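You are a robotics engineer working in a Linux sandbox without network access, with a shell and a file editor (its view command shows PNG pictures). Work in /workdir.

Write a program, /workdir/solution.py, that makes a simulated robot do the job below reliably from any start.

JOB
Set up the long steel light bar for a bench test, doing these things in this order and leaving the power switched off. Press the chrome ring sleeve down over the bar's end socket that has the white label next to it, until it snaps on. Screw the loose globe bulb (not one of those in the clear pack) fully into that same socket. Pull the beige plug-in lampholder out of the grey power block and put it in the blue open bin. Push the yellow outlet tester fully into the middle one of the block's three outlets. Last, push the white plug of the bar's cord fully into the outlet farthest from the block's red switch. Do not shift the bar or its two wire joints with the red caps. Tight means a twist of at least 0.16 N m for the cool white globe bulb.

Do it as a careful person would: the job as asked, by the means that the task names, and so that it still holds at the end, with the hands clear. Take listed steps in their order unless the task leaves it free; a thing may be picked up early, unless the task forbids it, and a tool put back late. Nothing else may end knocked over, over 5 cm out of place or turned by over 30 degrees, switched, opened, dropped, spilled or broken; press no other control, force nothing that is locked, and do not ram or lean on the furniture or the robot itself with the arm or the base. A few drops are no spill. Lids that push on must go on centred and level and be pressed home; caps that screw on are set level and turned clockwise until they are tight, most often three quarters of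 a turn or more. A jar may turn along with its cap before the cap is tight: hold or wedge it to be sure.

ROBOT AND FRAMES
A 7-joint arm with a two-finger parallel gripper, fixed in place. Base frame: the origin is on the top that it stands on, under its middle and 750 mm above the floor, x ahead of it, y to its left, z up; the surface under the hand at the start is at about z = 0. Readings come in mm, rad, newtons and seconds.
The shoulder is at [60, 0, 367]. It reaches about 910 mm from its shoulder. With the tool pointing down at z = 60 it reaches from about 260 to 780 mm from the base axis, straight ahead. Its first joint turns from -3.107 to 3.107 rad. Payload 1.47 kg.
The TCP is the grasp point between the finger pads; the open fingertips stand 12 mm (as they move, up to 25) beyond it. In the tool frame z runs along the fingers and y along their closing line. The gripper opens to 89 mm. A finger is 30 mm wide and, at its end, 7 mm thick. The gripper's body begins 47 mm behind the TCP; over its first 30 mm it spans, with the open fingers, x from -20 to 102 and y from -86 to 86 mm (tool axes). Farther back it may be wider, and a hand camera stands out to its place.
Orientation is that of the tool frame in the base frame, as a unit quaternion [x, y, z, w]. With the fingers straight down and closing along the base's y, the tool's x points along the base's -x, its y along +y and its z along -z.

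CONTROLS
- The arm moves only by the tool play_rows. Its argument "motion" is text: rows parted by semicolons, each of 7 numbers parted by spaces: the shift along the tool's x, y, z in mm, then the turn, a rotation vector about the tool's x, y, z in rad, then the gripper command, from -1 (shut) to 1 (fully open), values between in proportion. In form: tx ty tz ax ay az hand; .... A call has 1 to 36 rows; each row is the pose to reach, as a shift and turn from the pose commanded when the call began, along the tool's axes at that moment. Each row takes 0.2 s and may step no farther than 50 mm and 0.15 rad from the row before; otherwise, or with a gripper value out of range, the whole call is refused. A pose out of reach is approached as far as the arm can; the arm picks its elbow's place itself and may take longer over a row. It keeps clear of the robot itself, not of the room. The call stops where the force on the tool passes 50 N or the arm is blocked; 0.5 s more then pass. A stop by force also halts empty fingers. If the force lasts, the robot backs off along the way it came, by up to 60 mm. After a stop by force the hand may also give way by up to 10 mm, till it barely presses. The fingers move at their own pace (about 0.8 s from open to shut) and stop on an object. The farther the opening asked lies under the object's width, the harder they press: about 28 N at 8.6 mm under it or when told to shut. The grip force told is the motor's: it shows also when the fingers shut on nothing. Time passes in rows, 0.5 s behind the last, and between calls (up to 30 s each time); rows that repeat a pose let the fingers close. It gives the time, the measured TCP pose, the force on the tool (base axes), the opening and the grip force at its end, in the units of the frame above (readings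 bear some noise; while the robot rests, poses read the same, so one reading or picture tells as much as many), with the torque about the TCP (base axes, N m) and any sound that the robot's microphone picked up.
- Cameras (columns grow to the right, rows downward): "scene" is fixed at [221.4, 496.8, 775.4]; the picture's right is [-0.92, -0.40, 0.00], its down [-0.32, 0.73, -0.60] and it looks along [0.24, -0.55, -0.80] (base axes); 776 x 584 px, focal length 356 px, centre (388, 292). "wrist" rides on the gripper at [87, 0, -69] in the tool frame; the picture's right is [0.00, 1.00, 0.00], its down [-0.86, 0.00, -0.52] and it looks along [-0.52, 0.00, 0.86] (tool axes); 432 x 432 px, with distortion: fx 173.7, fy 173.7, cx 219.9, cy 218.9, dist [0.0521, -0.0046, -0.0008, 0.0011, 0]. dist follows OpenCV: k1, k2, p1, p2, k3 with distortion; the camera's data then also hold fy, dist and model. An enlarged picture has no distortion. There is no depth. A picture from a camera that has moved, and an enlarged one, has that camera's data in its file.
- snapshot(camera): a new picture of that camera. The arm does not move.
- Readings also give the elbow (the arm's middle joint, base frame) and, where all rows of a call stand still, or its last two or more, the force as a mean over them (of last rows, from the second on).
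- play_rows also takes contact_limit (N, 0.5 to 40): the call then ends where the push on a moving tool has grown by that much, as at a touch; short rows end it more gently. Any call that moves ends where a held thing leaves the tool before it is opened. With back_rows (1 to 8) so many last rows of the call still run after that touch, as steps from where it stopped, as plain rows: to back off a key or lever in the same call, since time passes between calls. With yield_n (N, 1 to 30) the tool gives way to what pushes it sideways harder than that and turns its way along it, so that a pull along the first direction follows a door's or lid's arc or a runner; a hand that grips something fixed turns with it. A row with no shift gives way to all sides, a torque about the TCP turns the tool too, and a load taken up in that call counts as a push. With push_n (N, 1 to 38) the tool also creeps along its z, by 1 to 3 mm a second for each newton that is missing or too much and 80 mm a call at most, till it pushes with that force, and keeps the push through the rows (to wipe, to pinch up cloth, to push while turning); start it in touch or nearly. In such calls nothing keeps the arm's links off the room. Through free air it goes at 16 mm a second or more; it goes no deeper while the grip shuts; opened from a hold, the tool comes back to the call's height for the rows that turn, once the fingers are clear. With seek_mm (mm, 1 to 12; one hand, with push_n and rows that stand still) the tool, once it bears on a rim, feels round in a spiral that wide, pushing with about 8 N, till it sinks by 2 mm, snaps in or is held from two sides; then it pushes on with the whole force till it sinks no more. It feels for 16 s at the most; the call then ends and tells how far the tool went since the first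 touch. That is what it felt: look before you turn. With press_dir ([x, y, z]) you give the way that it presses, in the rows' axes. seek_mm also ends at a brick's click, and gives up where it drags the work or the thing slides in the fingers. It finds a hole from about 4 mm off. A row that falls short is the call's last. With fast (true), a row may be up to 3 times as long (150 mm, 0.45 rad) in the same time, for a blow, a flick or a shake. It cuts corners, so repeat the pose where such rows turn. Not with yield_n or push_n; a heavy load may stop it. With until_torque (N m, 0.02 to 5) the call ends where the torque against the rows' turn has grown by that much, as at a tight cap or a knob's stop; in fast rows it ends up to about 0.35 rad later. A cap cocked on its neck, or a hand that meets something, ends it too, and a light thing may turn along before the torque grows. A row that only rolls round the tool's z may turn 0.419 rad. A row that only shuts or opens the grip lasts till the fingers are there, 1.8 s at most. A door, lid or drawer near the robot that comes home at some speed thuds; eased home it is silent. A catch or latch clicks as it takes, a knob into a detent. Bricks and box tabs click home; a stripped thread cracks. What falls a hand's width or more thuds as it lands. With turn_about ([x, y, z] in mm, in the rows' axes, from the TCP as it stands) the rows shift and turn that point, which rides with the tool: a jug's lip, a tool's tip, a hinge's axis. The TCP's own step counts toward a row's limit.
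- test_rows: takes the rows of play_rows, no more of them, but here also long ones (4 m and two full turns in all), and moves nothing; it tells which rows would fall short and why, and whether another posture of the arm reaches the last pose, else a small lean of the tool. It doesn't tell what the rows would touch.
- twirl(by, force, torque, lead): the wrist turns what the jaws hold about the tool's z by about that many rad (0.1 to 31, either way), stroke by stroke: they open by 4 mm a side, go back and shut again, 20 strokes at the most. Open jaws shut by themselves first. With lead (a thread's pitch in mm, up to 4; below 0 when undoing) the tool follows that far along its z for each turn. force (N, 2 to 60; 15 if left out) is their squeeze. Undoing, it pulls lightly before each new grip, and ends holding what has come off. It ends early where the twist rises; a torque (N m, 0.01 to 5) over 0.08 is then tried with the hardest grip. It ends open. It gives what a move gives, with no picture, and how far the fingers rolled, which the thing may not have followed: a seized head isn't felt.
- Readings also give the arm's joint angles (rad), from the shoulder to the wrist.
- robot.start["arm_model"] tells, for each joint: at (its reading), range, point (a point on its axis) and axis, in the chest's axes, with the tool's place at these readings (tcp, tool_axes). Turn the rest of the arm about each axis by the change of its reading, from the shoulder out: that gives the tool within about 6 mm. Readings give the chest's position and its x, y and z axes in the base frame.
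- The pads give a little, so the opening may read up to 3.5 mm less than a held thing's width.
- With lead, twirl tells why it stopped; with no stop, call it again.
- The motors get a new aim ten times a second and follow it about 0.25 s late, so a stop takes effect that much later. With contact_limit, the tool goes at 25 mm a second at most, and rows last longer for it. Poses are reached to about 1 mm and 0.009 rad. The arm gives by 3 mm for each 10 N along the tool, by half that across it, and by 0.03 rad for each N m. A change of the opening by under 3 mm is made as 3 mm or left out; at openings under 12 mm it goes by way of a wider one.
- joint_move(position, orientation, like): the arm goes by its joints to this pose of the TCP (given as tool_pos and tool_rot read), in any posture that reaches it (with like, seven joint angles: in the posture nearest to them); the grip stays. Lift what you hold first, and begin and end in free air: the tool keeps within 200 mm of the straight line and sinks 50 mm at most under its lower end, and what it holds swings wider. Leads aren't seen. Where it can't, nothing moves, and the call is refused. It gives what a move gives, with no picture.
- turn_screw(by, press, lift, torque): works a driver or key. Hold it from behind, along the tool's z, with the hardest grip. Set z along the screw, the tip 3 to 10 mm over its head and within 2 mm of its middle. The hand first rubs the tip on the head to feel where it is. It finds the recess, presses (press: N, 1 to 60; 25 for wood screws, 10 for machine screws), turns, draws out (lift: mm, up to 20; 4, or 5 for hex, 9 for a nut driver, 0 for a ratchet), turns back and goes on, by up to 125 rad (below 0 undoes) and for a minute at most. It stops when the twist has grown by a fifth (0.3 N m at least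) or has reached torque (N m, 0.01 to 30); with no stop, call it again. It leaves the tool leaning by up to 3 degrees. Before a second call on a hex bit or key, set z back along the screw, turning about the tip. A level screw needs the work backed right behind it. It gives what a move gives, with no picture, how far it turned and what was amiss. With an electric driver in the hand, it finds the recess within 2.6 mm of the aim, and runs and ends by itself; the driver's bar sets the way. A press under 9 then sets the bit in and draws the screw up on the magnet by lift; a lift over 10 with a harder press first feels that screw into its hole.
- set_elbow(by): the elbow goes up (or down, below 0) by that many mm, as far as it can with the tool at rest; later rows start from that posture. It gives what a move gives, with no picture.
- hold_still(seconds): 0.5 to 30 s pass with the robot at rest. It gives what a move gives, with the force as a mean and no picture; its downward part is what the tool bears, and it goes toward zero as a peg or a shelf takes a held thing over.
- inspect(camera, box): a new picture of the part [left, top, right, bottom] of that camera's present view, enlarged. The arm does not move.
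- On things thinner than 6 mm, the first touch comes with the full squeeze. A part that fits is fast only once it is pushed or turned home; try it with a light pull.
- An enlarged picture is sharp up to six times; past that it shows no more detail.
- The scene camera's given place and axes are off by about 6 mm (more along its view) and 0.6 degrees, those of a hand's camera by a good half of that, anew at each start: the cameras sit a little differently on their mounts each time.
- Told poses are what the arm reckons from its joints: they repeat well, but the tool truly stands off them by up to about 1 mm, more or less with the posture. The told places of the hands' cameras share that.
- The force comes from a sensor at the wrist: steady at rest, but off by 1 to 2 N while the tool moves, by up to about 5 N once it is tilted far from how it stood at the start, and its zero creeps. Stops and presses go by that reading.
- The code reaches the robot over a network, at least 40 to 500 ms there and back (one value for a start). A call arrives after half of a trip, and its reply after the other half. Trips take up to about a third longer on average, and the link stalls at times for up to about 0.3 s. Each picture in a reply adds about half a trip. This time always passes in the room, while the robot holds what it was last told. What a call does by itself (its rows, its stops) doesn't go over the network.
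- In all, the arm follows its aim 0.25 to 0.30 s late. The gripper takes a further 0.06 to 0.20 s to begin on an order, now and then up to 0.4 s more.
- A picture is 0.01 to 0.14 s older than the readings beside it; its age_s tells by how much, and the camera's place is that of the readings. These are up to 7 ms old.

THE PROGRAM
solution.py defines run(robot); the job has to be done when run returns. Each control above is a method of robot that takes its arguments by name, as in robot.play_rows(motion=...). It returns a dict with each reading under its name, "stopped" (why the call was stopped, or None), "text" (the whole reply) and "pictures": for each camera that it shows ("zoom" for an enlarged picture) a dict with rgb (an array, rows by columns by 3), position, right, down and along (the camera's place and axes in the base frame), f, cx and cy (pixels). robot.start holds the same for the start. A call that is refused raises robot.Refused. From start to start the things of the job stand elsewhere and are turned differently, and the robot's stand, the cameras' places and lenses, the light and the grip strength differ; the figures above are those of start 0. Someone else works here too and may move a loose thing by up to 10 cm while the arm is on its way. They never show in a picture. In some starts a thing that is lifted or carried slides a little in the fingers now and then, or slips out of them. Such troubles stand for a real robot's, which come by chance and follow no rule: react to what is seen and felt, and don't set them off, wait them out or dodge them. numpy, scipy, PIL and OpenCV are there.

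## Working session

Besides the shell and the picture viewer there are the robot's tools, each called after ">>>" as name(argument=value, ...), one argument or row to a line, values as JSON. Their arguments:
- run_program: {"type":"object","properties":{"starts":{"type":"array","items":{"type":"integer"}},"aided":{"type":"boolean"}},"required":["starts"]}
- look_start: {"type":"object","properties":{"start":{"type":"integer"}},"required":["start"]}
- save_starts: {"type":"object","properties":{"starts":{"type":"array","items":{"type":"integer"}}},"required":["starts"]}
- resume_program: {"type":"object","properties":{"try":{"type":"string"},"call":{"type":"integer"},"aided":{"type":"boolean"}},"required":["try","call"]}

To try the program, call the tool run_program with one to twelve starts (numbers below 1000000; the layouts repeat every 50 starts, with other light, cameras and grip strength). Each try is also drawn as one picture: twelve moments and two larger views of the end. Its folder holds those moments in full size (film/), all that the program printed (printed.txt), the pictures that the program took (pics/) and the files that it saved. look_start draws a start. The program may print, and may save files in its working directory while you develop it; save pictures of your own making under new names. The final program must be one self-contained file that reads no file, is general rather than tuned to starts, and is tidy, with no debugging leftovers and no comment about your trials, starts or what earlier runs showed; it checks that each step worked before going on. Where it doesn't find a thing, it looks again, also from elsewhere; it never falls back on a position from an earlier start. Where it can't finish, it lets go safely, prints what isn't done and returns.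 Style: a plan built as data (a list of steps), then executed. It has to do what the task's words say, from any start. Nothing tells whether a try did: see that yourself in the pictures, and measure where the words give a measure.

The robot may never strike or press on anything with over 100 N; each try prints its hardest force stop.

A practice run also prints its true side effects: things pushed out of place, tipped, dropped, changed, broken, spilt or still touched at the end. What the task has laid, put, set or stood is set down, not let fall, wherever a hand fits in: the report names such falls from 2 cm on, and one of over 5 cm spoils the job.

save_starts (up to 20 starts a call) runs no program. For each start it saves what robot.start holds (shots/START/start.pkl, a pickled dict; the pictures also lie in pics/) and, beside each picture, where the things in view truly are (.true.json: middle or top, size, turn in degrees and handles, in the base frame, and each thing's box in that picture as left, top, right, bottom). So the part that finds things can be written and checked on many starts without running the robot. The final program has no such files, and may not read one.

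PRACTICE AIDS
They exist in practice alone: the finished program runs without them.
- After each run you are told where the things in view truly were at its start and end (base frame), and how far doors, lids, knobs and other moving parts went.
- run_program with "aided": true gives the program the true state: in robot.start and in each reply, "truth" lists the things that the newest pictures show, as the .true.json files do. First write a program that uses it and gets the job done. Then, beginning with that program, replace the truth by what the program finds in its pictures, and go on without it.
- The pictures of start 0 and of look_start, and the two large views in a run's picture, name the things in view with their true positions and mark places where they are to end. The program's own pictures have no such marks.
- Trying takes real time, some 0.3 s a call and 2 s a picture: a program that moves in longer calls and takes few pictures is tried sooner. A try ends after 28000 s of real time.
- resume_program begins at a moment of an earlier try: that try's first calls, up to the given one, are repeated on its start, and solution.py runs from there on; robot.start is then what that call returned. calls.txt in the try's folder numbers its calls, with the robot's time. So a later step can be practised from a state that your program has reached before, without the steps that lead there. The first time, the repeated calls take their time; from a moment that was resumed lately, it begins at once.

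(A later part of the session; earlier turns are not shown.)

>>> run_program(
  starts=[751,754,757,760,763,766,769,772,775,778],
)

```text
start 751: the program ran to its end; ended at 968 s after 618 calls; force stops 0; side effects: none; picture: runs/108_start751/film.png
truly, at the start (base frame, mm): fourth lampholder middle [279.0, 203.0, 17.0], turned to 0.0 degrees (shut -2.0, open 2.0); plug-in lampholder middle [240.0, -295.0, 53.0], turned -90.0 degrees; parts bin top [466.0, -394.0, 4.0], turned 175.0 degrees; outlet tester middle [328.0, -91.0, 14.0], turned -107.0 degrees; middle bench outlet middle [240.0, -245.0, 31.0], turned -90.0 degrees; extension cord plug middle [71.0, 320.0, 8.0], turned -91.0 degrees; left bench outlet middle [240.0, -195.0, 31.0], turned -90.0 degrees; test button middle [250.0, -334.0, 42.0], slid to -0.0 (shut 0.0, open 3.0); reset button middle [230.0, -334.0, 42.0], slid to -0.0 (shut 0.0, open 3.0); power block switch middle [240.0, -392.0, 44.0], turned to -12.0 degrees (shut -12.0, open 12.0); voltage pen middle [335.0, -250.0, 9.0], turned 99.0 degrees; battery cap middle [324.0, -177.0, 10.0], turned 99.0 degrees; dimmer knob middle [240.0, -463.0, 47.0], turned to 135.0 degrees (shut -135.0, open 135.0); parts bin middle [466.0, -394.0, 38.0], turned 175.0 degrees; cross screwdriver middle [345.0, -475.0, 15.0], turned -84.0 degrees
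truly, at the end (base frame, mm): plug-in lampholder middle [467.0, -396.0, 33.0], turned -31.0 degrees; parts bin top [466.0, -394.0, 4.0], turned 175.0 degrees; outlet tester middle [236.0, -245.0, 59.0], turned -90.0 degrees; middle bench outlet middle [240.0, -245.0, 31.0], turned -90.0 degrees; extension cord plug middle [240.0, -195.0, 49.0], turned -91.0 degrees; left bench outlet middle [240.0, -195.0, 31.0], turned -90.0 degrees; cool white globe bulb middle [280.0, 207.0, 66.0], turned -82.0 degrees; battery cap middle [324.0, -177.0, 10.0], turned 99.0 degrees; chrome socket sleeve middle [280.0, 207.0, 33.0], turned -87.0 degrees; mounting crossbar middle [375.0, 209.0, 1.0], turned -111.0 degrees; voltage pen middle [335.0, -250.0, 9.0], turned 99.0 degrees; insulation offcut middle [580.0, -190.0, 16.0], turned 108.0 degrees; insulation offcut middle [572.0, -220.0, 16.0], turned 108.0 degrees; insulation offcut middle [606.0, -188.0, 16.0], turned 108.0 degrees; parts dish middle [590.0, -205.0, 21.0], turned -90.0 degrees; insulation offcut middle [602.0, -215.0, 16.0], turned 108.0 degrees
truly, parts that move: fourth lampholder turns from -2 (shut) to 2 (open) degrees: 0 at the start, -0.1 to 0.1 on the way, -0.1 at the end; test button slides from 0 (shut) to 3 (open) mm: -0 at the start, -0 to -0 on the way, -0 at the end; reset button slides from 0 (shut) to 3 (open) mm: -0 at the start, -0 to -0 on the way, -0 at the end; power block switch turns from -12 (shut) to 12 (open) degrees: -12 at the start, -12 to -12 on the way, -12 at the end; dimmer knob turns from -135 (shut) to 135 (open) degrees: 135 at the start, 135 to 135 on the way, 135 at the end; third lampholder turns from -2 (shut) to 2 (open) degrees: 0 at the start, 0 to 0 on the way,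 0 at the end; desk lamp shade turns from 0 (shut) to 30 (open) degrees: -0 at the start, -0 to -0 on the way, -0 at the end; glass cleaner trigger turns from 0 (shut) to 20 (open) degrees: -0 at the start, -0 to -0 on the way, -0 at the end
While trying to push the tester into the middle outlet: the tester slipped out of the fingers.
Looking again: the tester is no longer where it was.
The job is done.

start 754: the program ran to its end; ended at 777 s after 528 calls; force stops 1, the hardest at 50 N; side effects: none; picture: runs/108_start754/film.png
truly, at the start (base frame, mm): fourth lampholder middle [279.0, 603.0, 17.0], turned to 0.0 degrees (shut -2.0, open 2.0); plug-in lampholder middle [240.0, 105.0, 53.0], turned -90.0 degrees; parts bin top [461.0, -30.0, 4.0], turned -8.0 degrees; outlet tester middle [329.0, 309.0, 14.0], turned -107.0 degrees; middle bench outlet middle [240.0, 155.0, 31.0], turned -90.0 degrees; extension cord plug middle [71.0, 720.0, 8.0], turned -91.0 degrees; left bench outlet middle [240.0, 205.0, 31.0], turned -90.0 degrees; extension cord middle [169.0, 652.0, 5.0]; neutral cord tail middle [181.0, 735.0, 3.0]; live cord tail middle [197.0, 751.0, 3.0]; black lead middle [251.0, 762.0, 34.0]; white lead middle [244.0, 766.0, 30.0]; third lampholder middle [264.0, 747.0, 17.0], turned to 0.0 degrees (shut -2.0, open 2.0); wire nut middle [168.0, 795.0, 7.0], turned -152.0 degrees; mounting crossbar middle [375.0, 609.0, 1.0], turned -111.0 degrees
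truly, at the end (base frame, mm): fourth lampholder middle [281.0, 603.0, 17.0], turned to -0.1 degrees (shut -2.0, open 2.0); plug-in lampholder middle [451.0, -21.0, 22.0], turned -126.0 degrees; parts bin top [461.0, -30.0, 4.0], turned -8.0 degrees; outlet tester middle [237.0, 155.0, 60.0], turned -90.0 degrees; middle bench outlet middle [240.0, 155.0, 31.0], turned -90.0 degrees; extension cord plug middle [239.0, 205.0, 49.0], turned -90.0 degrees; left bench outlet middle [240.0, 205.0, 31.0], turned -90.0 degrees; parts bin middle [461.0, -30.0, 38.0], turned -8.0 degrees; power block switch middle [240.0, 8.0, 44.0], turned to -12.0 degrees (shut -12.0, open 12.0); cross screwdriver middle [345.0, -75.0, 15.0], turned -84.0 degrees; dimmer knob middle [240.0, -63.0, 47.0], turned to 135.0 degrees (shut -135.0, open 135.0); test button middle [250.0, 66.0, 42.0], slid to -0.0 (shut 0.0, open 3.0); reset button middle [230.0, 66.0, 42.0], slid to -0.0 (shut 0.0, open 3.0); voltage pen middle [335.0, 150.0, 9.0], turned 99.0 degrees; glass cleaner trigger middle [564.0, -324.0, 275.0], turned to -0.0 degrees (shut 0.0, open 20.0); cardboard bulb tray middle [605.0, -65.0, 14.0], turned -90.0 degrees
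truly, parts that move: fourth lampholder turns from -2 (shut) to 2 (open) degrees: 0 at the start, -0.1 to 0.1 on the way, -0.1 at the end; third lampholder turns from -2 (shut) to 2 (open) degrees: 0 at the start, 0 to 0 on the way, 0 at the end; reset button slides from 0 (shut) to 3 (open) mm: -0 at the start, -0 to -0 on the way, -0 at the end; power block switch turns from -12 (shut) to 12 (open) degrees: -12 at the start, -12 to -12 on the way, -12 at the end; dimmer knob turns from -135 (shut) to 135 (open) degrees: 135 at the start, 135 to 135 on the way, 135 at the end; test button slides from 0 (shut) to 3 (open) mm: -0 at the start, -0 to -0 on the way, -0 at the end; glass cleaner trigger turns from 0 (shut) to 20 (open) degrees: -0 at the start, -0 to -0 on the way, -0 at the end; voltage pen button slides from 0 (shut) to 2 (open) mm: -0 at the start, -0 to -0 on the way, -0 at the end
While trying to ease the slack cord back: the red caps are not to be seen.
While trying to ease the slack cord back: the red caps are not to be seen.
While trying to leave the red caps where they were: the red caps are not to be seen.
While trying to leave the red caps where they were: the red caps are not to be seen.
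Not done: ease the slack cord back; leave the red caps where they were

start 757: the program ran to its end; ended at 832 s after 563 calls; force stops 0; side effects: none; picture: runs/108_start757/film.png
truly, at the start (base frame, mm): fourth lampholder middle [279.0, 153.0, 17.0], turned to 0.0 degrees (shut -2.0, open 2.0); plug-in lampholder middle [240.0, -345.0, 53.0], turned -90.0 degrees; parts bin top [463.0, -437.0, 4.0], turned 163.0 degrees; outlet tester middle [328.0, -141.0, 14.0], turned -107.0 degrees; middle bench outlet middle [240.0, -295.0, 31.0], turned -90.0 degrees; extension cord plug middle [71.0, 270.0, 8.0], turned -91.0 degrees; left bench outlet middle [240.0, -245.0, 31.0], turned -90.0 degrees; cool white globe bulb middle [440.0, 0.0, 50.0], turned -90.0 degrees; battery cap middle [324.0, -227.0, 10.0], turned 99.0 degrees; voltage pen button middle [338.0, -314.0, 20.0], slid to -0.0 (shut 0.0, open 2.0); parts dish middle [590.0, -255.0, 21.0], turned -90.0 degrees; voltage pen middle [335.0, -300.0, 9.0], turned 99.0 degrees; test button middle [250.0, -384.0, 42.0], slid to -0.0 (shut 0.0, open 3.0); parts bin middle [463.0, -437.0, 38.0], turned 163.0 degrees; reset button middle [230.0, -384.0, 42.0], slid to -0.0 (shut 0.0, open 3.0)
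truly, at the end (base frame, mm): plug-in lampholder middle [463.0, -440.0, 33.0], turned -47.0 degrees; parts bin top [463.0, -437.0, 4.0], turned 163.0 degrees; outlet tester middle [236.0, -295.0, 59.0], turned -90.0 degrees; middle bench outlet middle [240.0, -295.0, 31.0], turned -90.0 degrees; extension cord plug middle [240.0, -245.0, 49.0], turned -90.0 degrees; left bench outlet middle [240.0, -245.0, 31.0], turned -90.0 degrees; cool white globe bulb middle [279.0, 153.0, 66.0], turned -85.0 degrees; chrome socket sleeve middle [279.0, 153.0, 33.0], turned -90.0 degrees; mounting crossbar middle [375.0, 159.0, 1.0], turned -111.0 degrees; battery cap middle [324.0, -227.0, 10.0], turned 99.0 degrees; packed mirror middle [623.0, 307.0, 280.0], turned -90.0 degrees; extension cord middle [163.0, 168.0, 14.0]; insulation offcut middle [580.0, -240.0, 16.0], turned 108.0 degrees; voltage pen middle [335.0, -300.0, 9.0], turned 99.0 degrees; insulation offcut middle [606.0, -238.0, 16.0], turned 108.0 degrees; third lampholder middle [264.0, 297.0, 17.0], turned to -0.0 degrees (shut -2.0, open 2.0)
truly, parts that move: fourth lampholder turns from -2 (shut) to 2 (open) degrees: 0 at the start, -0.2 to 0 on the way, -0.2 at the end; voltage pen button slides from 0 (shut) to 2 (open) mm: -0 at the start, -0 to -0 on the way, -0 at the end; test button slides from 0 (shut) to 3 (open) mm: -0 at the start, -0 to -0 on the way, -0 at the end; reset button slides from 0 (shut) to 3 (open) mm: -0 at the start, -0 to -0 on the way, -0 at the end; power block switch turns from -12 (shut) to 12 (open) degrees: -12 at the start, -12 to -12 on the way, -12 at the end; dimmer knob turns from -135 (shut) to 135 (open) degrees: 135 at the start, 135 to 135 on the way, 135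 at the end; third lampholder turns from -2 (shut) to 2 (open) degrees: 0 at the start, 0 to 0 on the way, -0 at the end; desk lamp shade turns from 0 (shut) to 30 (open) degrees: -0 at the start, -0 to -0 on the way, -0 at the end
The job is done.

start 760: the program ran to its end; ended at 970 s after 569 calls; force stops 0; side effects: none; picture: runs/108_start760/film.png
truly, at the start (base frame, mm): fourth lampholder middle [279.0, 253.0, 17.0], turned to 0.0 degrees (shut -2.0, open 2.0); plug-in lampholder middle [240.0, -245.0, 53.0], turned -90.0 degrees; parts bin top [472.0, -365.0, 4.0], turned 12.0 degrees; outlet tester middle [328.0, -41.0, 14.0], turned -107.0 degrees; middle bench outlet middle [240.0, -195.0, 31.0], turned -90.0 degrees; extension cord plug middle [71.0, 370.0, 8.0], turned -91.0 degrees; left bench outlet middle [240.0, -145.0, 31.0], turned -90.0 degrees; voltage pen middle [335.0, -200.0, 9.0], turned 99.0 degrees; battery cap middle [325.0, -127.0, 10.0], turned 99.0 degrees; test button middle [250.0, -284.0, 42.0], slid to -0.0 (shut 0.0, open 3.0); parts dish middle [590.0, -155.0, 21.0], turned -90.0 degrees; parts bin middle [472.0, -365.0, 38.0], turned 12.0 degrees; reset button middle [230.0, -284.0, 42.0], slid to -0.0 (shut 0.0, open 3.0); power block switch middle [240.0, -342.0, 44.0], turned to -12.0 degrees (shut -12.0, open 12.0); cool white globe bulb middle [440.0, 100.0, 50.0], turned -90.0 degrees; cross screwdriver middle [345.0, -425.0, 15.0], turned -84.0 degrees
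truly, at the end (base frame, mm): fourth lampholder middle [281.0, 256.0, 17.0], turned to -0.2 degrees (shut -2.0, open 2.0); plug-in lampholder middle [474.0, -362.0, 33.0], turned -19.0 degrees; parts bin top [472.0, -365.0, 4.0], turned 12.0 degrees; outlet tester middle [236.0, -195.0, 59.0], turned -90.0 degrees; middle bench outlet middle [240.0, -195.0, 31.0], turned -90.0 degrees; extension cord plug middle [240.0, -145.0, 49.0], turned -90.0 degrees; left bench outlet middle [240.0, -145.0, 31.0], turned -90.0 degrees; battery cap middle [325.0, -127.0, 10.0], turned 99.0 degrees; voltage pen middle [335.0, -200.0, 9.0], turned 99.0 degrees; insulation offcut middle [580.0, -140.0, 16.0], turned 108.0 degrees; cool white globe bulb middle [281.0, 256.0, 66.0], turned -85.0 degrees; parts dish middle [590.0, -155.0, 21.0], turned -90.0 degrees; insulation offcut middle [606.0, -138.0, 16.0], turned 108.0 degrees; chrome socket sleeve middle [281.0, 256.0, 33.0], turned -90.0 degrees; insulation offcut middle [602.0, -165.0, 16.0], turned 108.0 degrees; mounting crossbar middle [375.0, 259.0, 1.0], turned -111.0 degrees
truly, parts that move: fourth lampholder turns from -2 (shut) to 2 (open) degrees: 0 at the start, -0.2 to 0 on the way, -0.2 at the end; test button slides from 0 (shut) to 3 (open) mm: -0 at the start, -0 to -0 on the way, -0 at the end; reset button slides from 0 (shut) to 3 (open) mm: -0 at the start, -0 to -0 on the way, -0 at the end; power block switch turns from -12 (shut) to 12 (open) degrees: -12 at the start, -12 to -12 on the way, -12 at the end; dimmer knob turns from -135 (shut) to 135 (open) degrees: 135 at the start, 135 to 135 on the way, 135 at the end; third lampholder turns from -2 (shut) to 2 (open) degrees: 0 at the start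, 0 to 0 on the way, 0 at the end; voltage pen button slides from 0 (shut) to 2 (open) mm: -0 at the start, -0 to -0 on the way, -0 at the end; second lampholder turns from -2 (shut) to 2 (open) degrees: -0 at the start, -0 to -0 on the way, -0 at the end
Looking again: the tester is no longer where it was.
The job is done.

start 763: the program ran to its end; ended at 836 s after 551 calls; force stops 1, the hardest at 50 N; side effects: none; picture: runs/108_start763/film.png
truly, at the start (base frame, mm): fourth lampholder middle [279.0, 203.0, 17.0], turned to 0.0 degrees (shut -2.0, open 2.0); plug-in lampholder middle [240.0, -295.0, 53.0], turned -90.0 degrees; parts bin top [466.0, -541.0, 4.0], turned -175.0 degrees; outlet tester middle [328.0, -91.0, 14.0], turned -107.0 degrees; middle bench outlet middle [240.0, -245.0, 31.0], turned -90.0 degrees; extension cord plug middle [71.0, 320.0, 8.0], turned -91.0 degrees; left bench outlet middle [240.0, -195.0, 31.0], turned -90.0 degrees; power block switch middle [240.0, -392.0, 44.0], turned to -12.0 degrees (shut -12.0, open 12.0); dimmer knob middle [240.0, -463.0, 47.0], turned to 135.0 degrees (shut -135.0, open 135.0); test button middle [250.0, -334.0, 42.0], slid to -0.0 (shut 0.0, open 3.0); reset button middle [230.0, -334.0, 42.0], slid to -0.0 (shut 0.0, open 3.0); cross screwdriver middle [345.0, -475.0, 15.0], turned -84.0 degrees; voltage pen middle [335.0, -250.0, 9.0], turned 99.0 degrees; torch middle [484.0, -456.0, 702.0], turned -90.0 degrees; pliers middle [183.0, -499.0, 8.0], turned 88.0 degrees; parts bin middle [466.0, -541.0, 38.0], turned -175.0 degrees
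truly, at the end (base frame, mm): plug-in lampholder middle [469.0, -543.0, 33.0], turned -25.0 degrees; parts bin top [466.0, -541.0, 4.0], turned -175.0 degrees; outlet tester middle [237.0, -245.0, 59.0], turned -90.0 degrees; middle bench outlet middle [240.0, -245.0, 31.0], turned -90.0 degrees; extension cord plug middle [239.0, -195.0, 49.0], turned -90.0 degrees; left bench outlet middle [240.0, -195.0, 31.0], turned -90.0 degrees; cool white globe bulb middle [279.0, 206.0, 66.0], turned -83.0 degrees; battery cap middle [324.0, -177.0, 10.0], turned 99.0 degrees; chrome socket sleeve middle [279.0, 206.0, 33.0], turned -90.0 degrees; mounting crossbar middle [375.0, 209.0, 1.0], turned -111.0 degrees; voltage pen middle [335.0, -250.0, 9.0], turned 99.0 degrees; insulation offcut middle [580.0, -190.0, 16.0], turned 108.0 degrees; insulation offcut middle [572.0, -220.0, 16.0], turned 108.0 degrees; insulation offcut middle [606.0, -188.0, 16.0], turned 108.0 degrees; parts dish middle [590.0, -205.0, 21.0], turned -90.0 degrees; insulation offcut middle [602.0, -215.0, 16.0], turned 108.0 degrees
truly, parts that move: fourth lampholder turns from -2 (shut) to 2 (open) degrees: 0 at the start, -0.2 to 0 on the way, -0.2 at the end; power block switch turns from -12 (shut) to 12 (open) degrees: -12 at the start, -12 to -12 on the way, -12 at the end; dimmer knob turns from -135 (shut) to 135 (open) degrees: 135 at the start, 135 to 135 on the way, 135 at the end; test button slides from 0 (shut) to 3 (open) mm: -0 at the start, -0 to -0 on the way, -0 at the end; reset button slides from 0 (shut) to 3 (open) mm: -0 at the start, -0 to -0 on the way, -0 at the end; third lampholder turns from -2 (shut) to 2 (open) degrees: 0 at the start, 0 to 0 on the way, -0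 at the end; desk lamp shade turns from 0 (shut) to 30 (open) degrees: -0 at the start, -0 to -0 on the way, -0 at the end; glass cleaner trigger turns from 0 (shut) to 20 (open) degrees: -0 at the start, -0 to -0 on the way, -0 at the end
While trying to push the tester into the middle outlet: the tester slipped out of the fingers.
The job is done.

start 766: the program ran to its end; ended at 824 s after 532 calls; force stops 0; side effects: none; picture: runs/108_start766/film.png
truly, at the start (base frame, mm): fourth lampholder middle [229.0, 203.0, 17.0], turned to 0.0 degrees (shut -2.0, open 2.0); plug-in lampholder middle [190.0, -295.0, 53.0], turned -90.0 degrees; parts bin top [422.0, -457.0, 4.0], turned -179.0 degrees; outlet tester middle [278.0, -91.0, 14.0], turned -107.0 degrees; middle bench outlet middle [190.0, -245.0, 31.0], turned -90.0 degrees; extension cord plug middle [21.0, 320.0, 8.0], turned -91.0 degrees; left bench outlet middle [190.0, -195.0, 31.0], turned -90.0 degrees; packed mirror middle [573.0, 357.0, 280.0], turned -90.0 degrees; chrome socket sleeve middle [398.0, 277.0, 11.0], turned -90.0 degrees; cool white globe bulb middle [390.0, 50.0, 50.0], turned -90.0 degrees; mounting crossbar middle [325.0, 209.0, 1.0], turned -111.0 degrees; desk lamp shade middle [332.0, 556.0, 403.0], turned to -0.0 degrees (shut 0.0, open 30.0); third lampholder middle [214.0, 347.0, 17.0], turned to 0.0 degrees (shut -2.0, open 2.0); black lead middle [201.0, 362.0, 34.0]; white lead middle [194.0, 366.0, 30.0]; desk lamp button middle [327.0, 579.0, 463.0], slid to -0.0 (shut 0.0, open 4.0)
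truly, at the end (base frame, mm): plug-in lampholder middle [423.0, -455.0, 33.0], turned -29.0 degrees; parts bin top [422.0, -457.0, 4.0], turned -179.0 degrees; outlet tester middle [186.0, -245.0, 59.0], turned -90.0 degrees; middle bench outlet middle [190.0, -245.0, 31.0], turned -90.0 degrees; extension cord plug middle [189.0, -195.0, 49.0], turned -90.0 degrees; left bench outlet middle [190.0, -195.0, 31.0], turned -90.0 degrees; cool white globe bulb middle [231.0, 206.0, 66.0], turned -100.0 degrees; battery cap middle [274.0, -177.0, 10.0], turned 99.0 degrees; mounting crossbar middle [325.0, 209.0, 1.0], turned -111.0 degrees; chrome socket sleeve middle [231.0, 206.0, 33.0], turned -90.0 degrees; parts dish middle [540.0, -205.0, 21.0], turned -90.0 degrees; insulation offcut middle [552.0, -215.0, 16.0], turned 108.0 degrees; voltage pen middle [285.0, -250.0, 9.0], turned 99.0 degrees; packed mirror middle [573.0, 357.0, 280.0], turned -90.0 degrees
truly, parts that move: fourth lampholder turns from -2 (shut) to 2 (open) degrees: 0 at the start, -0.2 to 0 on the way, -0.2 at the end; desk lamp shade turns from 0 (shut) to 30 (open) degrees: -0 at the start, -0 to -0 on the way, -0 at the end; third lampholder turns from -2 (shut) to 2 (open) degrees: 0 at the start, 0 to 0 on the way, -0 at the end; desk lamp button slides from 0 (shut) to 4 (open) mm: -0 at the start, -0 to -0 on the way, -0 at the end; test button slides from 0 (shut) to 3 (open) mm: -0 at the start, -0 to -0 on the way, -0 at the end; power block switch turns from -12 (shut) to 12 (open) degrees: -12 at the start, -12 to -12 on the way, -12 at the end; dimmer knob turns from -135 (shut) to 135 (open) degrees: 135 at the start, 135 to 135 on the way, 135 at the end; reset button slides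 from 0 (shut) to 3 (open) mm: -0 at the start, -0 to -0 on the way, -0 at the end
The job is done.

start 769: the program ran to its end; ended at 992 s after 584 calls; force stops 0; side effects: none; picture: runs/108_start769/film.png
truly, at the start (base frame, mm): fourth lampholder middle [279.0, 203.0, 17.0], turned to 0.0 degrees (shut -2.0, open 2.0); plug-in lampholder middle [240.0, -295.0, 53.0], turned -90.0 degrees; parts bin top [444.0, -350.0, 4.0], turned 3.0 degrees; outlet tester middle [328.0, -91.0, 14.0], turned -107.0 degrees; middle bench outlet middle [240.0, -245.0, 31.0], turned -90.0 degrees; extension cord plug middle [71.0, 320.0, 8.0], turned -91.0 degrees; left bench outlet middle [240.0, -195.0, 31.0], turned -90.0 degrees; cool white globe bulb middle [440.0, 50.0, 50.0], turned -90.0 degrees; battery cap middle [324.0, -177.0, 10.0], turned 99.0 degrees; parts dish middle [590.0, -205.0, 21.0], turned -90.0 degrees; voltage pen button middle [338.0, -264.0, 20.0], slid to -0.0 (shut 0.0, open 2.0); voltage pen middle [335.0, -250.0, 9.0], turned 99.0 degrees; parts bin middle [444.0, -350.0, 38.0], turned 3.0 degrees; mounting crossbar middle [375.0, 209.0, 1.0], turned -111.0 degrees; power block switch middle [240.0, -392.0, 44.0], turned to -12.0 degrees (shut -12.0, open 12.0)
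truly, at the end (base frame, mm): plug-in lampholder middle [443.0, -344.0, 33.0], turned -27.0 degrees; parts bin top [444.0, -350.0, 4.0], turned 3.0 degrees; outlet tester middle [237.0, -245.0, 59.0], turned -90.0 degrees; middle bench outlet middle [240.0, -245.0, 31.0], turned -90.0 degrees; extension cord plug middle [240.0, -195.0, 49.0], turned -94.0 degrees; left bench outlet middle [240.0, -195.0, 31.0], turned -90.0 degrees; cool white globe bulb middle [280.0, 204.0, 66.0], turned -83.0 degrees; battery cap middle [324.0, -177.0, 10.0], turned 99.0 degrees; chrome socket sleeve middle [280.0, 204.0, 33.0], turned -102.0 degrees; mounting crossbar middle [375.0, 209.0, 1.0], turned -111.0 degrees; voltage pen middle [335.0, -250.0, 9.0], turned 99.0 degrees; insulation offcut middle [580.0, -190.0, 16.0], turned 108.0 degrees; insulation offcut middle [572.0, -220.0, 16.0], turned 108.0 degrees; insulation offcut middle [606.0, -188.0, 16.0], turned 108.0 degrees; parts dish middle [590.0, -205.0, 21.0], turned -90.0 degrees; insulation offcut middle [602.0, -215.0, 16.0], turned 108.0 degrees
truly, parts that move: fourth lampholder turns from -2 (shut) to 2 (open) degrees: 0 at the start, -0.1 to 0.1 on the way, -0.1 at the end; voltage pen button slides from 0 (shut) to 2 (open) mm: -0 at the start, -0 to -0 on the way, -0 at the end; power block switch turns from -12 (shut) to 12 (open) degrees: -12 at the start, -12 to -12 on the way, -12 at the end; dimmer knob turns from -135 (shut) to 135 (open) degrees: 135 at the start, 135 to 135 on the way, 135 at the end; test button slides from 0 (shut) to 3 (open) mm: -0 at the start, -0 to -0 on the way, -0 at the end; reset button slides from 0 (shut) to 3 (open) mm: -0 at the start, -0 to -0 on the way, -0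 at the end; third lampholder turns from -2 (shut) to 2 (open) degrees: 0 at the start, 0 to 0 on the way, -0 at the end; desk lamp shade turns from 0 (shut) to 30 (open) degrees: -0 at the start, -0 to -0 on the way, -0 at the end
The job is done.

start 772: the program ran to its end; ended at 867 s after 572 calls; force stops 0; side effects: none; picture: runs/108_start772/film.png
truly, at the start (base frame, mm): fourth lampholder middle [279.0, 203.0, 17.0], turned to 0.0 degrees (shut -2.0, open 2.0); plug-in lampholder middle [240.0, -295.0, 53.0], turned -90.0 degrees; parts bin top [445.0, -324.0, 4.0], turned 5.0 degrees; outlet tester middle [328.0, -91.0, 14.0], turned -107.0 degrees; middle bench outlet middle [240.0, -245.0, 31.0], turned -90.0 degrees; extension cord plug middle [71.0, 320.0, 8.0], turned -91.0 degrees; left bench outlet middle [240.0, -195.0, 31.0], turned -90.0 degrees; cool white globe bulb middle [440.0, 50.0, 50.0], turned -90.0 degrees; battery cap middle [324.0, -177.0, 10.0], turned 99.0 degrees; parts dish middle [590.0, -205.0, 21.0], turned -90.0 degrees; voltage pen button middle [338.0, -264.0, 20.0], slid to -0.0 (shut 0.0, open 2.0); voltage pen middle [335.0, -250.0, 9.0], turned 99.0 degrees; parts bin middle [445.0, -324.0, 38.0], turned 5.0 degrees; test button middle [250.0, -334.0, 42.0], slid to -0.0 (shut 0.0, open 3.0); power block switch middle [240.0, -392.0, 44.0], turned to -12.0 degrees (shut -12.0, open 12.0)
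truly, at the end (base frame, mm): plug-in lampholder middle [447.0, -315.0, 33.0], turned -25.0 degrees; parts bin top [445.0, -324.0, 4.0], turned 5.0 degrees; outlet tester middle [237.0, -245.0, 59.0], turned -90.0 degrees; middle bench outlet middle [240.0, -245.0, 31.0], turned -90.0 degrees; extension cord plug middle [240.0, -195.0, 49.0], turned -91.0 degrees; left bench outlet middle [240.0, -195.0, 31.0], turned -90.0 degrees; cool white globe bulb middle [283.0, 206.0, 66.0], turned -81.0 degrees; battery cap middle [324.0, -177.0, 10.0], turned 99.0 degrees; chrome socket sleeve middle [283.0, 206.0, 33.0], turned -90.0 degrees; mounting crossbar middle [375.0, 209.0, 1.0], turned -111.0 degrees; voltage pen middle [335.0, -250.0, 9.0], turned 99.0 degrees; insulation offcut middle [580.0, -190.0, 16.0], turned 108.0 degrees; insulation offcut middle [572.0, -220.0, 16.0], turned 108.0 degrees; insulation offcut middle [606.0, -188.0, 16.0], turned 108.0 degrees; parts dish middle [590.0, -205.0, 21.0], turned -90.0 degrees; insulation offcut middle [602.0, -215.0, 16.0], turned 108.0 degrees
truly, parts that move: fourth lampholder turns from -2 (shut) to 2 (open) degrees: 0 at the start, -0.2 to 0 on the way, -0.2 at the end; voltage pen button slides from 0 (shut) to 2 (open) mm: -0 at the start, -0 to -0 on the way, -0 at the end; test button slides from 0 (shut) to 3 (open) mm: -0 at the start, -0 to -0 on the way, -0 at the end; power block switch turns from -12 (shut) to 12 (open) degrees: -12 at the start, -12 to -12 on the way, -12 at the end; dimmer knob turns from -135 (shut) to 135 (open) degrees: 135 at the start, 135 to 135 on the way, 135 at the end; reset button slides from 0 (shut) to 3 (open) mm: -0 at the start, -0 to -0 on the way, -0 at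 the end; third lampholder turns from -2 (shut) to 2 (open) degrees: 0 at the start, 0 to 0 on the way, 0 at the end; second lampholder turns from -2 (shut) to 2 (open) degrees: -0 at the start, -0 to -0 on the way, -0 at the end
The job is done.

start 775: the program ran to its end; ended at 823 s after 555 calls; force stops 0; side effects: none; picture: runs/108_start775/film.png
truly, at the start (base frame, mm): fourth lampholder middle [279.0, 203.0, 17.0], turned to 0.0 degrees (shut -2.0, open 2.0); plug-in lampholder middle [240.0, -295.0, 53.0], turned -90.0 degrees; parts bin top [440.0, -526.0, 4.0], turned 180.0 degrees; outlet tester middle [328.0, -91.0, 14.0], turned -107.0 degrees; middle bench outlet middle [240.0, -245.0, 31.0], turned -90.0 degrees; extension cord plug middle [71.0, 320.0, 8.0], turned -91.0 degrees; left bench outlet middle [240.0, -195.0, 31.0], turned -90.0 degrees; cool white globe bulb middle [440.0, 50.0, 50.0], turned -90.0 degrees; battery cap middle [324.0, -177.0, 10.0], turned 99.0 degrees; parts dish middle [590.0, -205.0, 21.0], turned -90.0 degrees; mounting crossbar middle [375.0, 209.0, 1.0], turned -111.0 degrees; voltage pen middle [335.0, -250.0, 9.0], turned 99.0 degrees; voltage pen button middle [338.0, -264.0, 20.0], slid to -0.0 (shut 0.0, open 2.0); chrome socket sleeve middle [448.0, 277.0, 11.0], turned -90.0 degrees; packed mirror middle [623.0, 357.0, 280.0], turned -90.0 degrees
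truly, at the end (base frame, mm): plug-in lampholder middle [440.0, -531.0, 33.0], turned -30.0 degrees; parts bin top [440.0, -526.0, 4.0], turned 180.0 degrees; outlet tester middle [237.0, -245.0, 59.0], turned -90.0 degrees; middle bench outlet middle [240.0, -245.0, 31.0], turned -90.0 degrees; extension cord plug middle [240.0, -195.0, 49.0], turned -91.0 degrees; left bench outlet middle [240.0, -195.0, 31.0], turned -90.0 degrees; cool white globe bulb middle [280.0, 202.0, 66.0], turned -81.0 degrees; battery cap middle [324.0, -177.0, 10.0], turned 99.0 degrees; chrome socket sleeve middle [280.0, 202.0, 33.0], turned -90.0 degrees; mounting crossbar middle [375.0, 209.0, 1.0], turned -111.0 degrees; voltage pen middle [335.0, -250.0, 9.0], turned 99.0 degrees; insulation offcut middle [572.0, -220.0, 16.0], turned 108.0 degrees; insulation offcut middle [606.0, -188.0, 16.0], turned 108.0 degrees; parts dish middle [590.0, -205.0, 21.0], turned -90.0 degrees; insulation offcut middle [602.0, -215.0, 16.0], turned 108.0 degrees; packed mirror middle [623.0, 357.0, 280.0], turned -90.0 degrees
truly, parts that move: fourth lampholder turns from -2 (shut) to 2 (open) degrees: 0 at the start, -0.1 to 0 on the way, -0.1 at the end; voltage pen button slides from 0 (shut) to 2 (open) mm: -0 at the start, -0 to -0 on the way, -0 at the end; power block switch turns from -12 (shut) to 12 (open) degrees: -12 at the start, -12 to -12 on the way, -12 at the end; dimmer knob turns from -135 (shut) to 135 (open) degrees: 135 at the start, 135 to 135 on the way, 135 at the end; reset button slides from 0 (shut) to 3 (open) mm: -0 at the start, -0 to -0 on the way, -0 at the end; test button slides from 0 (shut) to 3 (open) mm: -0 at the start, -0 to -0 on the way, -0 at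 the end; third lampholder turns from -2 (shut) to 2 (open) degrees: 0 at the start, 0 to 0 on the way, -0 at the end; desk lamp shade turns from 0 (shut) to 30 (open) degrees: -0 at the start, -0 to -0 on the way, -0 at the end
The job is done.

start 778: the program ran to its end; ended at 886 s after 605 calls; force stops 0; side effects: none; picture: runs/108_start778/film.png
truly, at the start (base frame, mm): fourth lampholder middle [279.0, 203.0, 17.0], turned to 0.0 degrees (shut -2.0, open 2.0); plug-in lampholder middle [240.0, -295.0, 53.0], turned -90.0 degrees; parts bin top [474.0, -396.0, 4.0], turned 175.0 degrees; outlet tester middle [328.0, -91.0, 14.0], turned -107.0 degrees; middle bench outlet middle [240.0, -245.0, 31.0], turned -90.0 degrees; extension cord plug middle [71.0, 320.0, 8.0], turned -91.0 degrees; left bench outlet middle [240.0, -195.0, 31.0], turned -90.0 degrees; cool white globe bulb middle [440.0, 50.0, 50.0], turned -90.0 degrees; battery cap middle [324.0, -177.0, 10.0], turned 99.0 degrees; voltage pen button middle [338.0, -264.0, 20.0], slid to -0.0 (shut 0.0, open 2.0); voltage pen middle [335.0, -250.0, 9.0], turned 99.0 degrees; parts dish middle [590.0, -205.0, 21.0], turned -90.0 degrees; test button middle [250.0, -334.0, 42.0], slid to -0.0 (shut 0.0, open 3.0); reset button middle [230.0, -334.0, 42.0], slid to -0.0 (shut 0.0, open 3.0); parts bin middle [474.0, -396.0, 38.0], turned 175.0 degrees
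truly, at the end (base frame, mm): plug-in lampholder middle [475.0, -398.0, 33.0], turned -35.0 degrees; parts bin top [474.0, -396.0, 4.0], turned 175.0 degrees; outlet tester middle [236.0, -245.0, 59.0], turned -90.0 degrees; middle bench outlet middle [240.0, -245.0, 31.0], turned -90.0 degrees; extension cord plug middle [239.0, -195.0, 49.0], turned -90.0 degrees; left bench outlet middle [240.0, -195.0, 31.0], turned -90.0 degrees; cool white globe bulb middle [278.0, 205.0, 66.0], turned -82.0 degrees; battery cap middle [324.0, -177.0, 10.0], turned 99.0 degrees; chrome socket sleeve middle [278.0, 205.0, 33.0], turned -84.0 degrees; mounting crossbar middle [375.0, 209.0, 1.0], turned -111.0 degrees; voltage pen middle [335.0, -250.0, 9.0], turned 99.0 degrees; insulation offcut middle [580.0, -190.0, 16.0], turned 108.0 degrees; insulation offcut middle [572.0, -220.0, 16.0], turned 108.0 degrees; insulation offcut middle [606.0, -188.0, 16.0], turned 108.0 degrees; parts dish middle [590.0, -205.0, 21.0], turned -90.0 degrees; insulation offcut middle [602.0, -215.0, 16.0], turned 108.0 degrees
truly, parts that move: fourth lampholder turns from -2 (shut) to 2 (open) degrees: 0 at the start, 0 to 1 on the way, 0.8 at the end; voltage pen button slides from 0 (shut) to 2 (open) mm: -0 at the start, -0 to -0 on the way, -0 at the end; test button slides from 0 (shut) to 3 (open) mm: -0 at the start, -0 to -0 on the way, -0 at the end; reset button slides from 0 (shut) to 3 (open) mm: -0 at the start, -0 to -0 on the way, -0 at the end; power block switch turns from -12 (shut) to 12 (open) degrees: -12 at the start, -12 to -12 on the way, -12 at the end; dimmer knob turns from -135 (shut) to 135 (open) degrees: 135 at the start, 135 to 135 on the way, 135 at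 the end; third lampholder turns from -2 (shut) to 2 (open) degrees: 0 at the start, 0 to 0 on the way, 0 at the end; desk lamp shade turns from 0 (shut) to 30 (open) degrees: -0 at the start, -0 to -0 on the way, -0 at the end
Looking again: the tester is no longer where it was.
The job is done.
```

```bash
cd /workdir && cat t70.py && python t70.py 108; ls runs/108_start754 runs/108_start754/pics | tail -n 40; tail -n 30 runs/108_start754/calls.txt | cut -c1-200
```

```text
# cap pictures of final-build runs: first and last, laid out from above, with the red blobs' shifts
import sys,glob,json,re,os,cv2,numpy as np
from scipy import ndimage
T=[]
for d in sorted(glob.glob('runs/'+sys.argv[1]+'*')):
    lay={}; pics=[]
    for f in sorted(glob.glob(d+'/pics/*_zoom.json')):
        j=json.load(open(f)); im=cv2.imread(f[:-4]+'png'); g=np.log(im.astype(np.float32)+14)
        red=(g[...,2]-g[...,1]>0.5)&(np.abs(g[...,1]-g[...,0])<0.4)
        if red.sum()<150: continue
        p,R=np.array(j['position']),np.array([j['right'],j['down'],j['along']]); v,u=np.nonzero(red)
        ray=np.c_[(u+.5-j['cx'])/j['f'],(v+.5-j['cy'])/j['f'],np.ones(len(u))]@R; P=p+ray*((8-p[2])/ray[:,2:])
        c=p+R[2]*((8-p[2])/R[2,2]); m=np.median(P,axis=0)
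        if m[1]>300 and np.linalg.norm(m-c)<45 and abs(j['f']*130/280/216-1)<0.3: pics.append((f,j,im,m))
    if not pics: print(d,'none'); continue
    o=pics[0][3]; out=[]; cs=[]
    for f,j,im,m in pics[0],pics[-1]:
        p,R=np.array(j['position']),np.array([j['right'],j['down'],j['along']]); s=np.arange(-60,60,0.5)
        G=o+np.dstack([*np.meshgrid(s,-s),np.zeros((240,240))]); L=(G-p)@R.T; px=(L[...,:2]/L[...,2:]*j['f']+[j['cx']-.5,j['cy']-.5]).astype(np.float32)
        t=cv2.remap(im,px,None,cv2.INTER_LINEAR); g=np.log(t.astype(np.float32)+14); red=(g[...,2]-g[...,1]>0.5); Q=G[red][:,:2]
        c=Q[[Q[:,1].argmin(),Q[:,1].argmax()]]
        for _ in range(20):
            k=np.linalg.norm(Q[:,None]-c,axis=2).argmin(axis=1); c=np.array([Q[k==i].mean(axis=0) for i in (0,1)])
        cs.append(c); t=(255*(t/255.)**0.7).astype(np.uint8)
        for x,y in cs[0]: cv2.drawMarker(t,(int((x-o[0]+60)*2),int((o[1]-y+60)*2)),(0,255,0),0,8)
        cv2.putText(t,d.split('start')[1]+' #'+os.path.basename(f)[:3],(2,14),0,.5,(0,255,255)); out.append(t)
    print(d[5:],len(pics),'cap shifts',np.linalg.norm(cs[1]-cs[0],axis=1).round(0)); T.append(np.vstack(out))
while len(T)%5: T.append(T[0]*0)
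cv2.imwrite('v/s.png',np.vstack([np.hstack(T[i:i+5]) for i in range(0,len(T),5)]))
108_start751 6 cap shifts [4. 3.]
108_start754 13 cap shifts [10. 14.]
108_start757 3 cap shifts [8. 6.]
108_start760 5 cap shifts [6. 4.]
108_start763 5 cap shifts [6. 4.]
108_start766 4 cap shifts [7. 5.]
108_start769 6 cap shifts [6. 2.]
108_start772 6 cap shifts [7. 0.]
108_start775 5 cap shifts [6. 4.]
108_start778 5 cap shifts [5. 3.]
430_zoom.json
430_zoom.png
446_zoom.json
446_zoom.png
450_zoom.json
450_zoom.png
466_zoom.json
466_zoom.png
469_zoom.json
469_zoom.png
477_zoom.json
477_zoom.png
479_zoom.json
479_zoom.png
490_zoom.json
490_zoom.png
542_zoom.json
542_zoom.png
544_zoom.json
544_zoom.png
547_zoom.json
547_zoom.png
550_zoom.json
550_zoom.png
552_zoom.json
552_zoom.png
555_zoom.json
555_zoom.png
558_zoom.json
558_zoom.png
561_zoom.json
561_zoom.png
564_zoom.json
564_zoom.png
567_zoom.json
567_zoom.png
569_zoom.json
569_zoom.png
572_zoom.json
572_zoom.png
499 742.6 s joint_move
500 742.7 s inspect
501 744.8 s joint_move
502 745.0 s inspect
503 747.1 s joint_move
504 749.0 s joint_move
505 749.1 s inspect
506 750.1 s play_rows
507 752.2 s joint_move
508 752.3 s inspect
509 754.6 s joint_move
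510 754.7 s inspect
511 756.8 s joint_move
512 758.7 s joint_move
513 758.9 s inspect
514 759.8 s play_rows
515 761.8 s joint_move
516 761.9 s inspect
517 764.0 s joint_move
518 764.1 s inspect
519 766.3 s joint_move
520 768.2 s joint_move
521 768.3 s inspect
522 769.2 s play_rows
523 770.3 s play_rows
524 771.8 s joint_move
525 773.2 s joint_move
526 774.6 s joint_move
527 775.9 s joint_move
528 777.4 s joint_move
```

View /workdir/runs/108_start754/film.png

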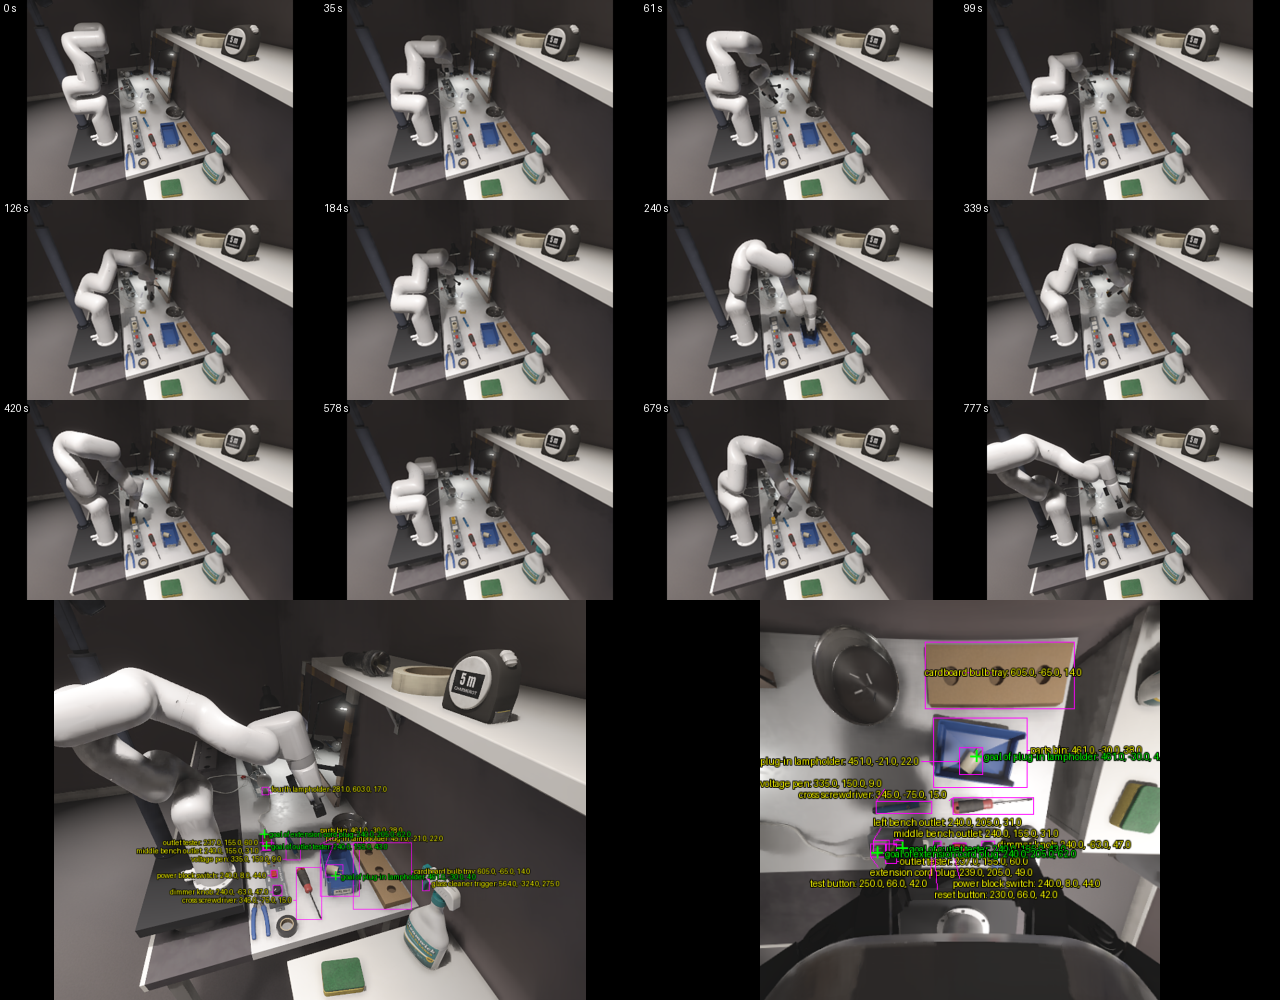

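View /workdir/v/s.png

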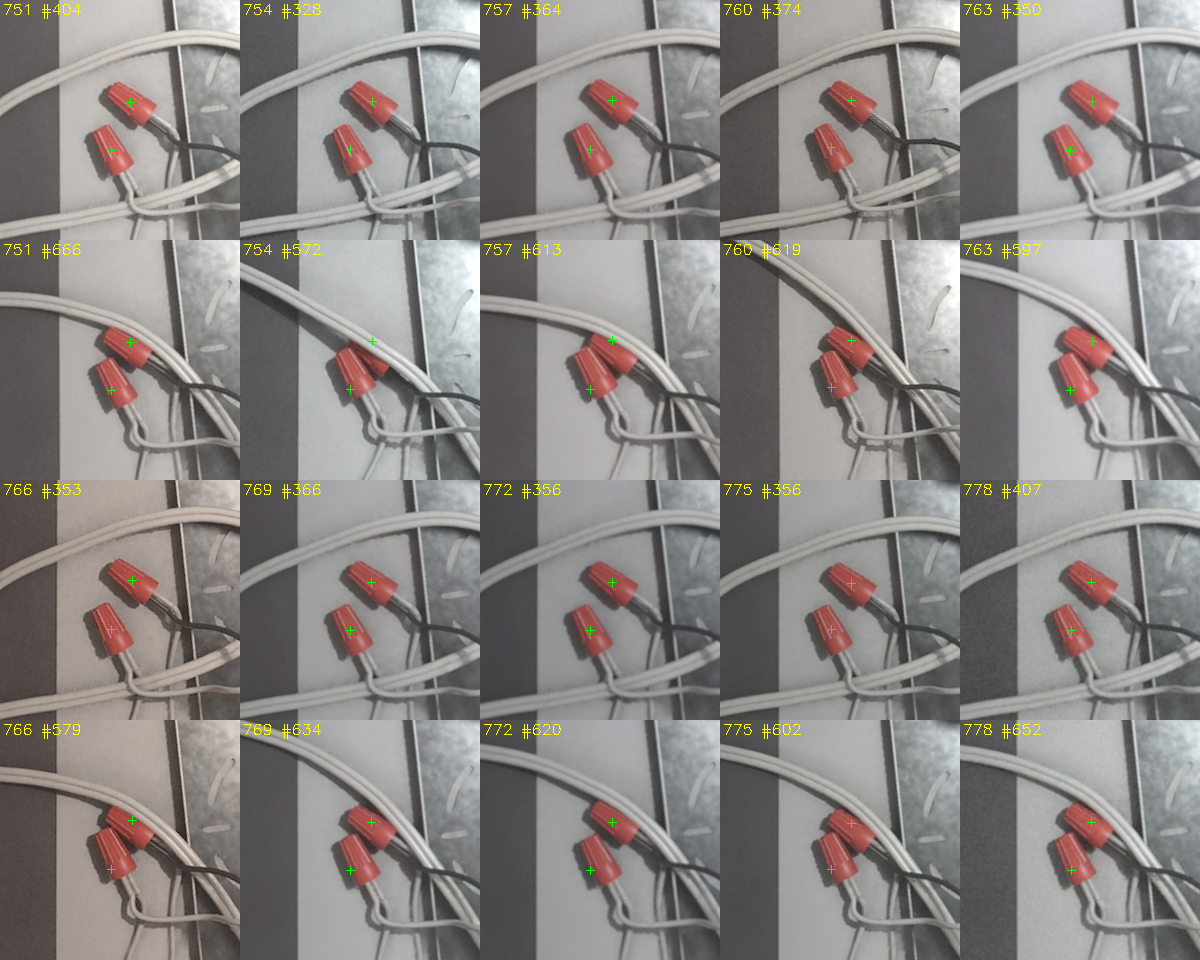

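```bash
cd /workdir && cat pm.py | head -20; grep -n "def patch_points" -A 22 src/*.py | cut -d- -f3- | cut -c1-140; grep -n "^RED\b\|^RED =" src/*.py; grep -n "def views_of" -A 22 src/*.py | cut -d- -f3-
```

```text
# pm.py RUN first last cols size : montage of a run's own pictures by number
import sys,glob,cv2,numpy as np,os
d=sorted(glob.glob('runs/'+sys.argv[1]+'*'))[0]; a,b,cols,sz=map(int,sys.argv[2:6]); ims=[]
for f in sorted(glob.glob(d+'/pics/*.png')):
    n=int(os.path.basename(f).split('_')[0])
    if a<=n<=b:
        im=cv2.resize(cv2.imread(f),(sz,sz),interpolation=cv2.INTER_AREA); cv2.putText(im,str(n),(3,14),0,.5,(0,255,255)); ims.append(im)
while len(ims)%cols: ims.append(ims[0]*0)
cv2.imwrite('v/s.png',np.vstack([np.hstack(ims[i:i+cols]) for i in range(0,len(ims),cols)])); print(len(ims))
src/3_eye.py:205:    def patch_points(self, colour, centre, span):
        """The points of each patch of a colour at centre's height, largest first."""
        pitch = span / 200
        cells, places = self.from_above(self.coloured(colour), centre, span, pitch)
        labels, count = ndimage.label(ndimage.binary_dilation(cells > 0.5, iterations=int(colour.gap / pitch) + 1))
        labels[cells <= 0.5] = 0
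        areas = np.bincount(labels.ravel(), minlength=count + 1)[1:] * pitch ** 2
        return [places[labels == i + 1] for i in np.argsort(-areas) if colour.least < areas[i] < colour.most]

    def patches(self, colour, centre, span):
        """The middles of those patches."""
        return [points.mean(axis=0) for points in self.patch_points(colour, centre, span)]


Match = namedtuple("Match", "pose score")


def scores_of(outline, views, places, rotations, slack):
    scores = []
    for first in range(0, len(places), 2000):
        batch = slice(first, first + 2000)
        strength, seen, whole = np.sum([view.agreement(outline, places[batch], rotations[batch], slack)
                                        for view in views], axis=0)
src/4_things.py:16:RED = Colour((0.45, -0.3), (3, 0.4), 100, 1500, 0)
src/5_bench.py:101:    def views_of(self, point, distance, radius, slant=10):
        """Enlarged views of a point, for as long as more are asked for: from above, then from two sides."""
        for more, swing in (0, 0), (15, 90), (15, -90):
            with suppress(OutOfReach):
                self.look_at(point, distance, slant + more, swing)
                yield self.eye.zoom(point, radius)

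    def lookouts(self, start, height):
        """Brings the camera over a point and then over all the table; yields each point that it looks at."""
        points = sorted((self.floor([x, y, 0]) for x, y in LOOKOUTS), key=lambda point: norm(point - start))
        for point in [start, *points]:
            with suppress(OutOfReach):
                self.look_at(np.r_[point[:2], height], 300)
                yield np.r_[point[:2], height]

    def on_bench(self, point):
        x, y, _ = self.floor.local(point)
        return -330 < x < 320 and -420 < y < 720 and self.room.gap_to("stand", point) > 0

    def note(self, thing, pose):
        """Keeps a thing's place, and keeps the arm clear of it."""
        self.places[thing.name] = pose
        self.room.put(thing.name, pose, *thing.bulk)
```

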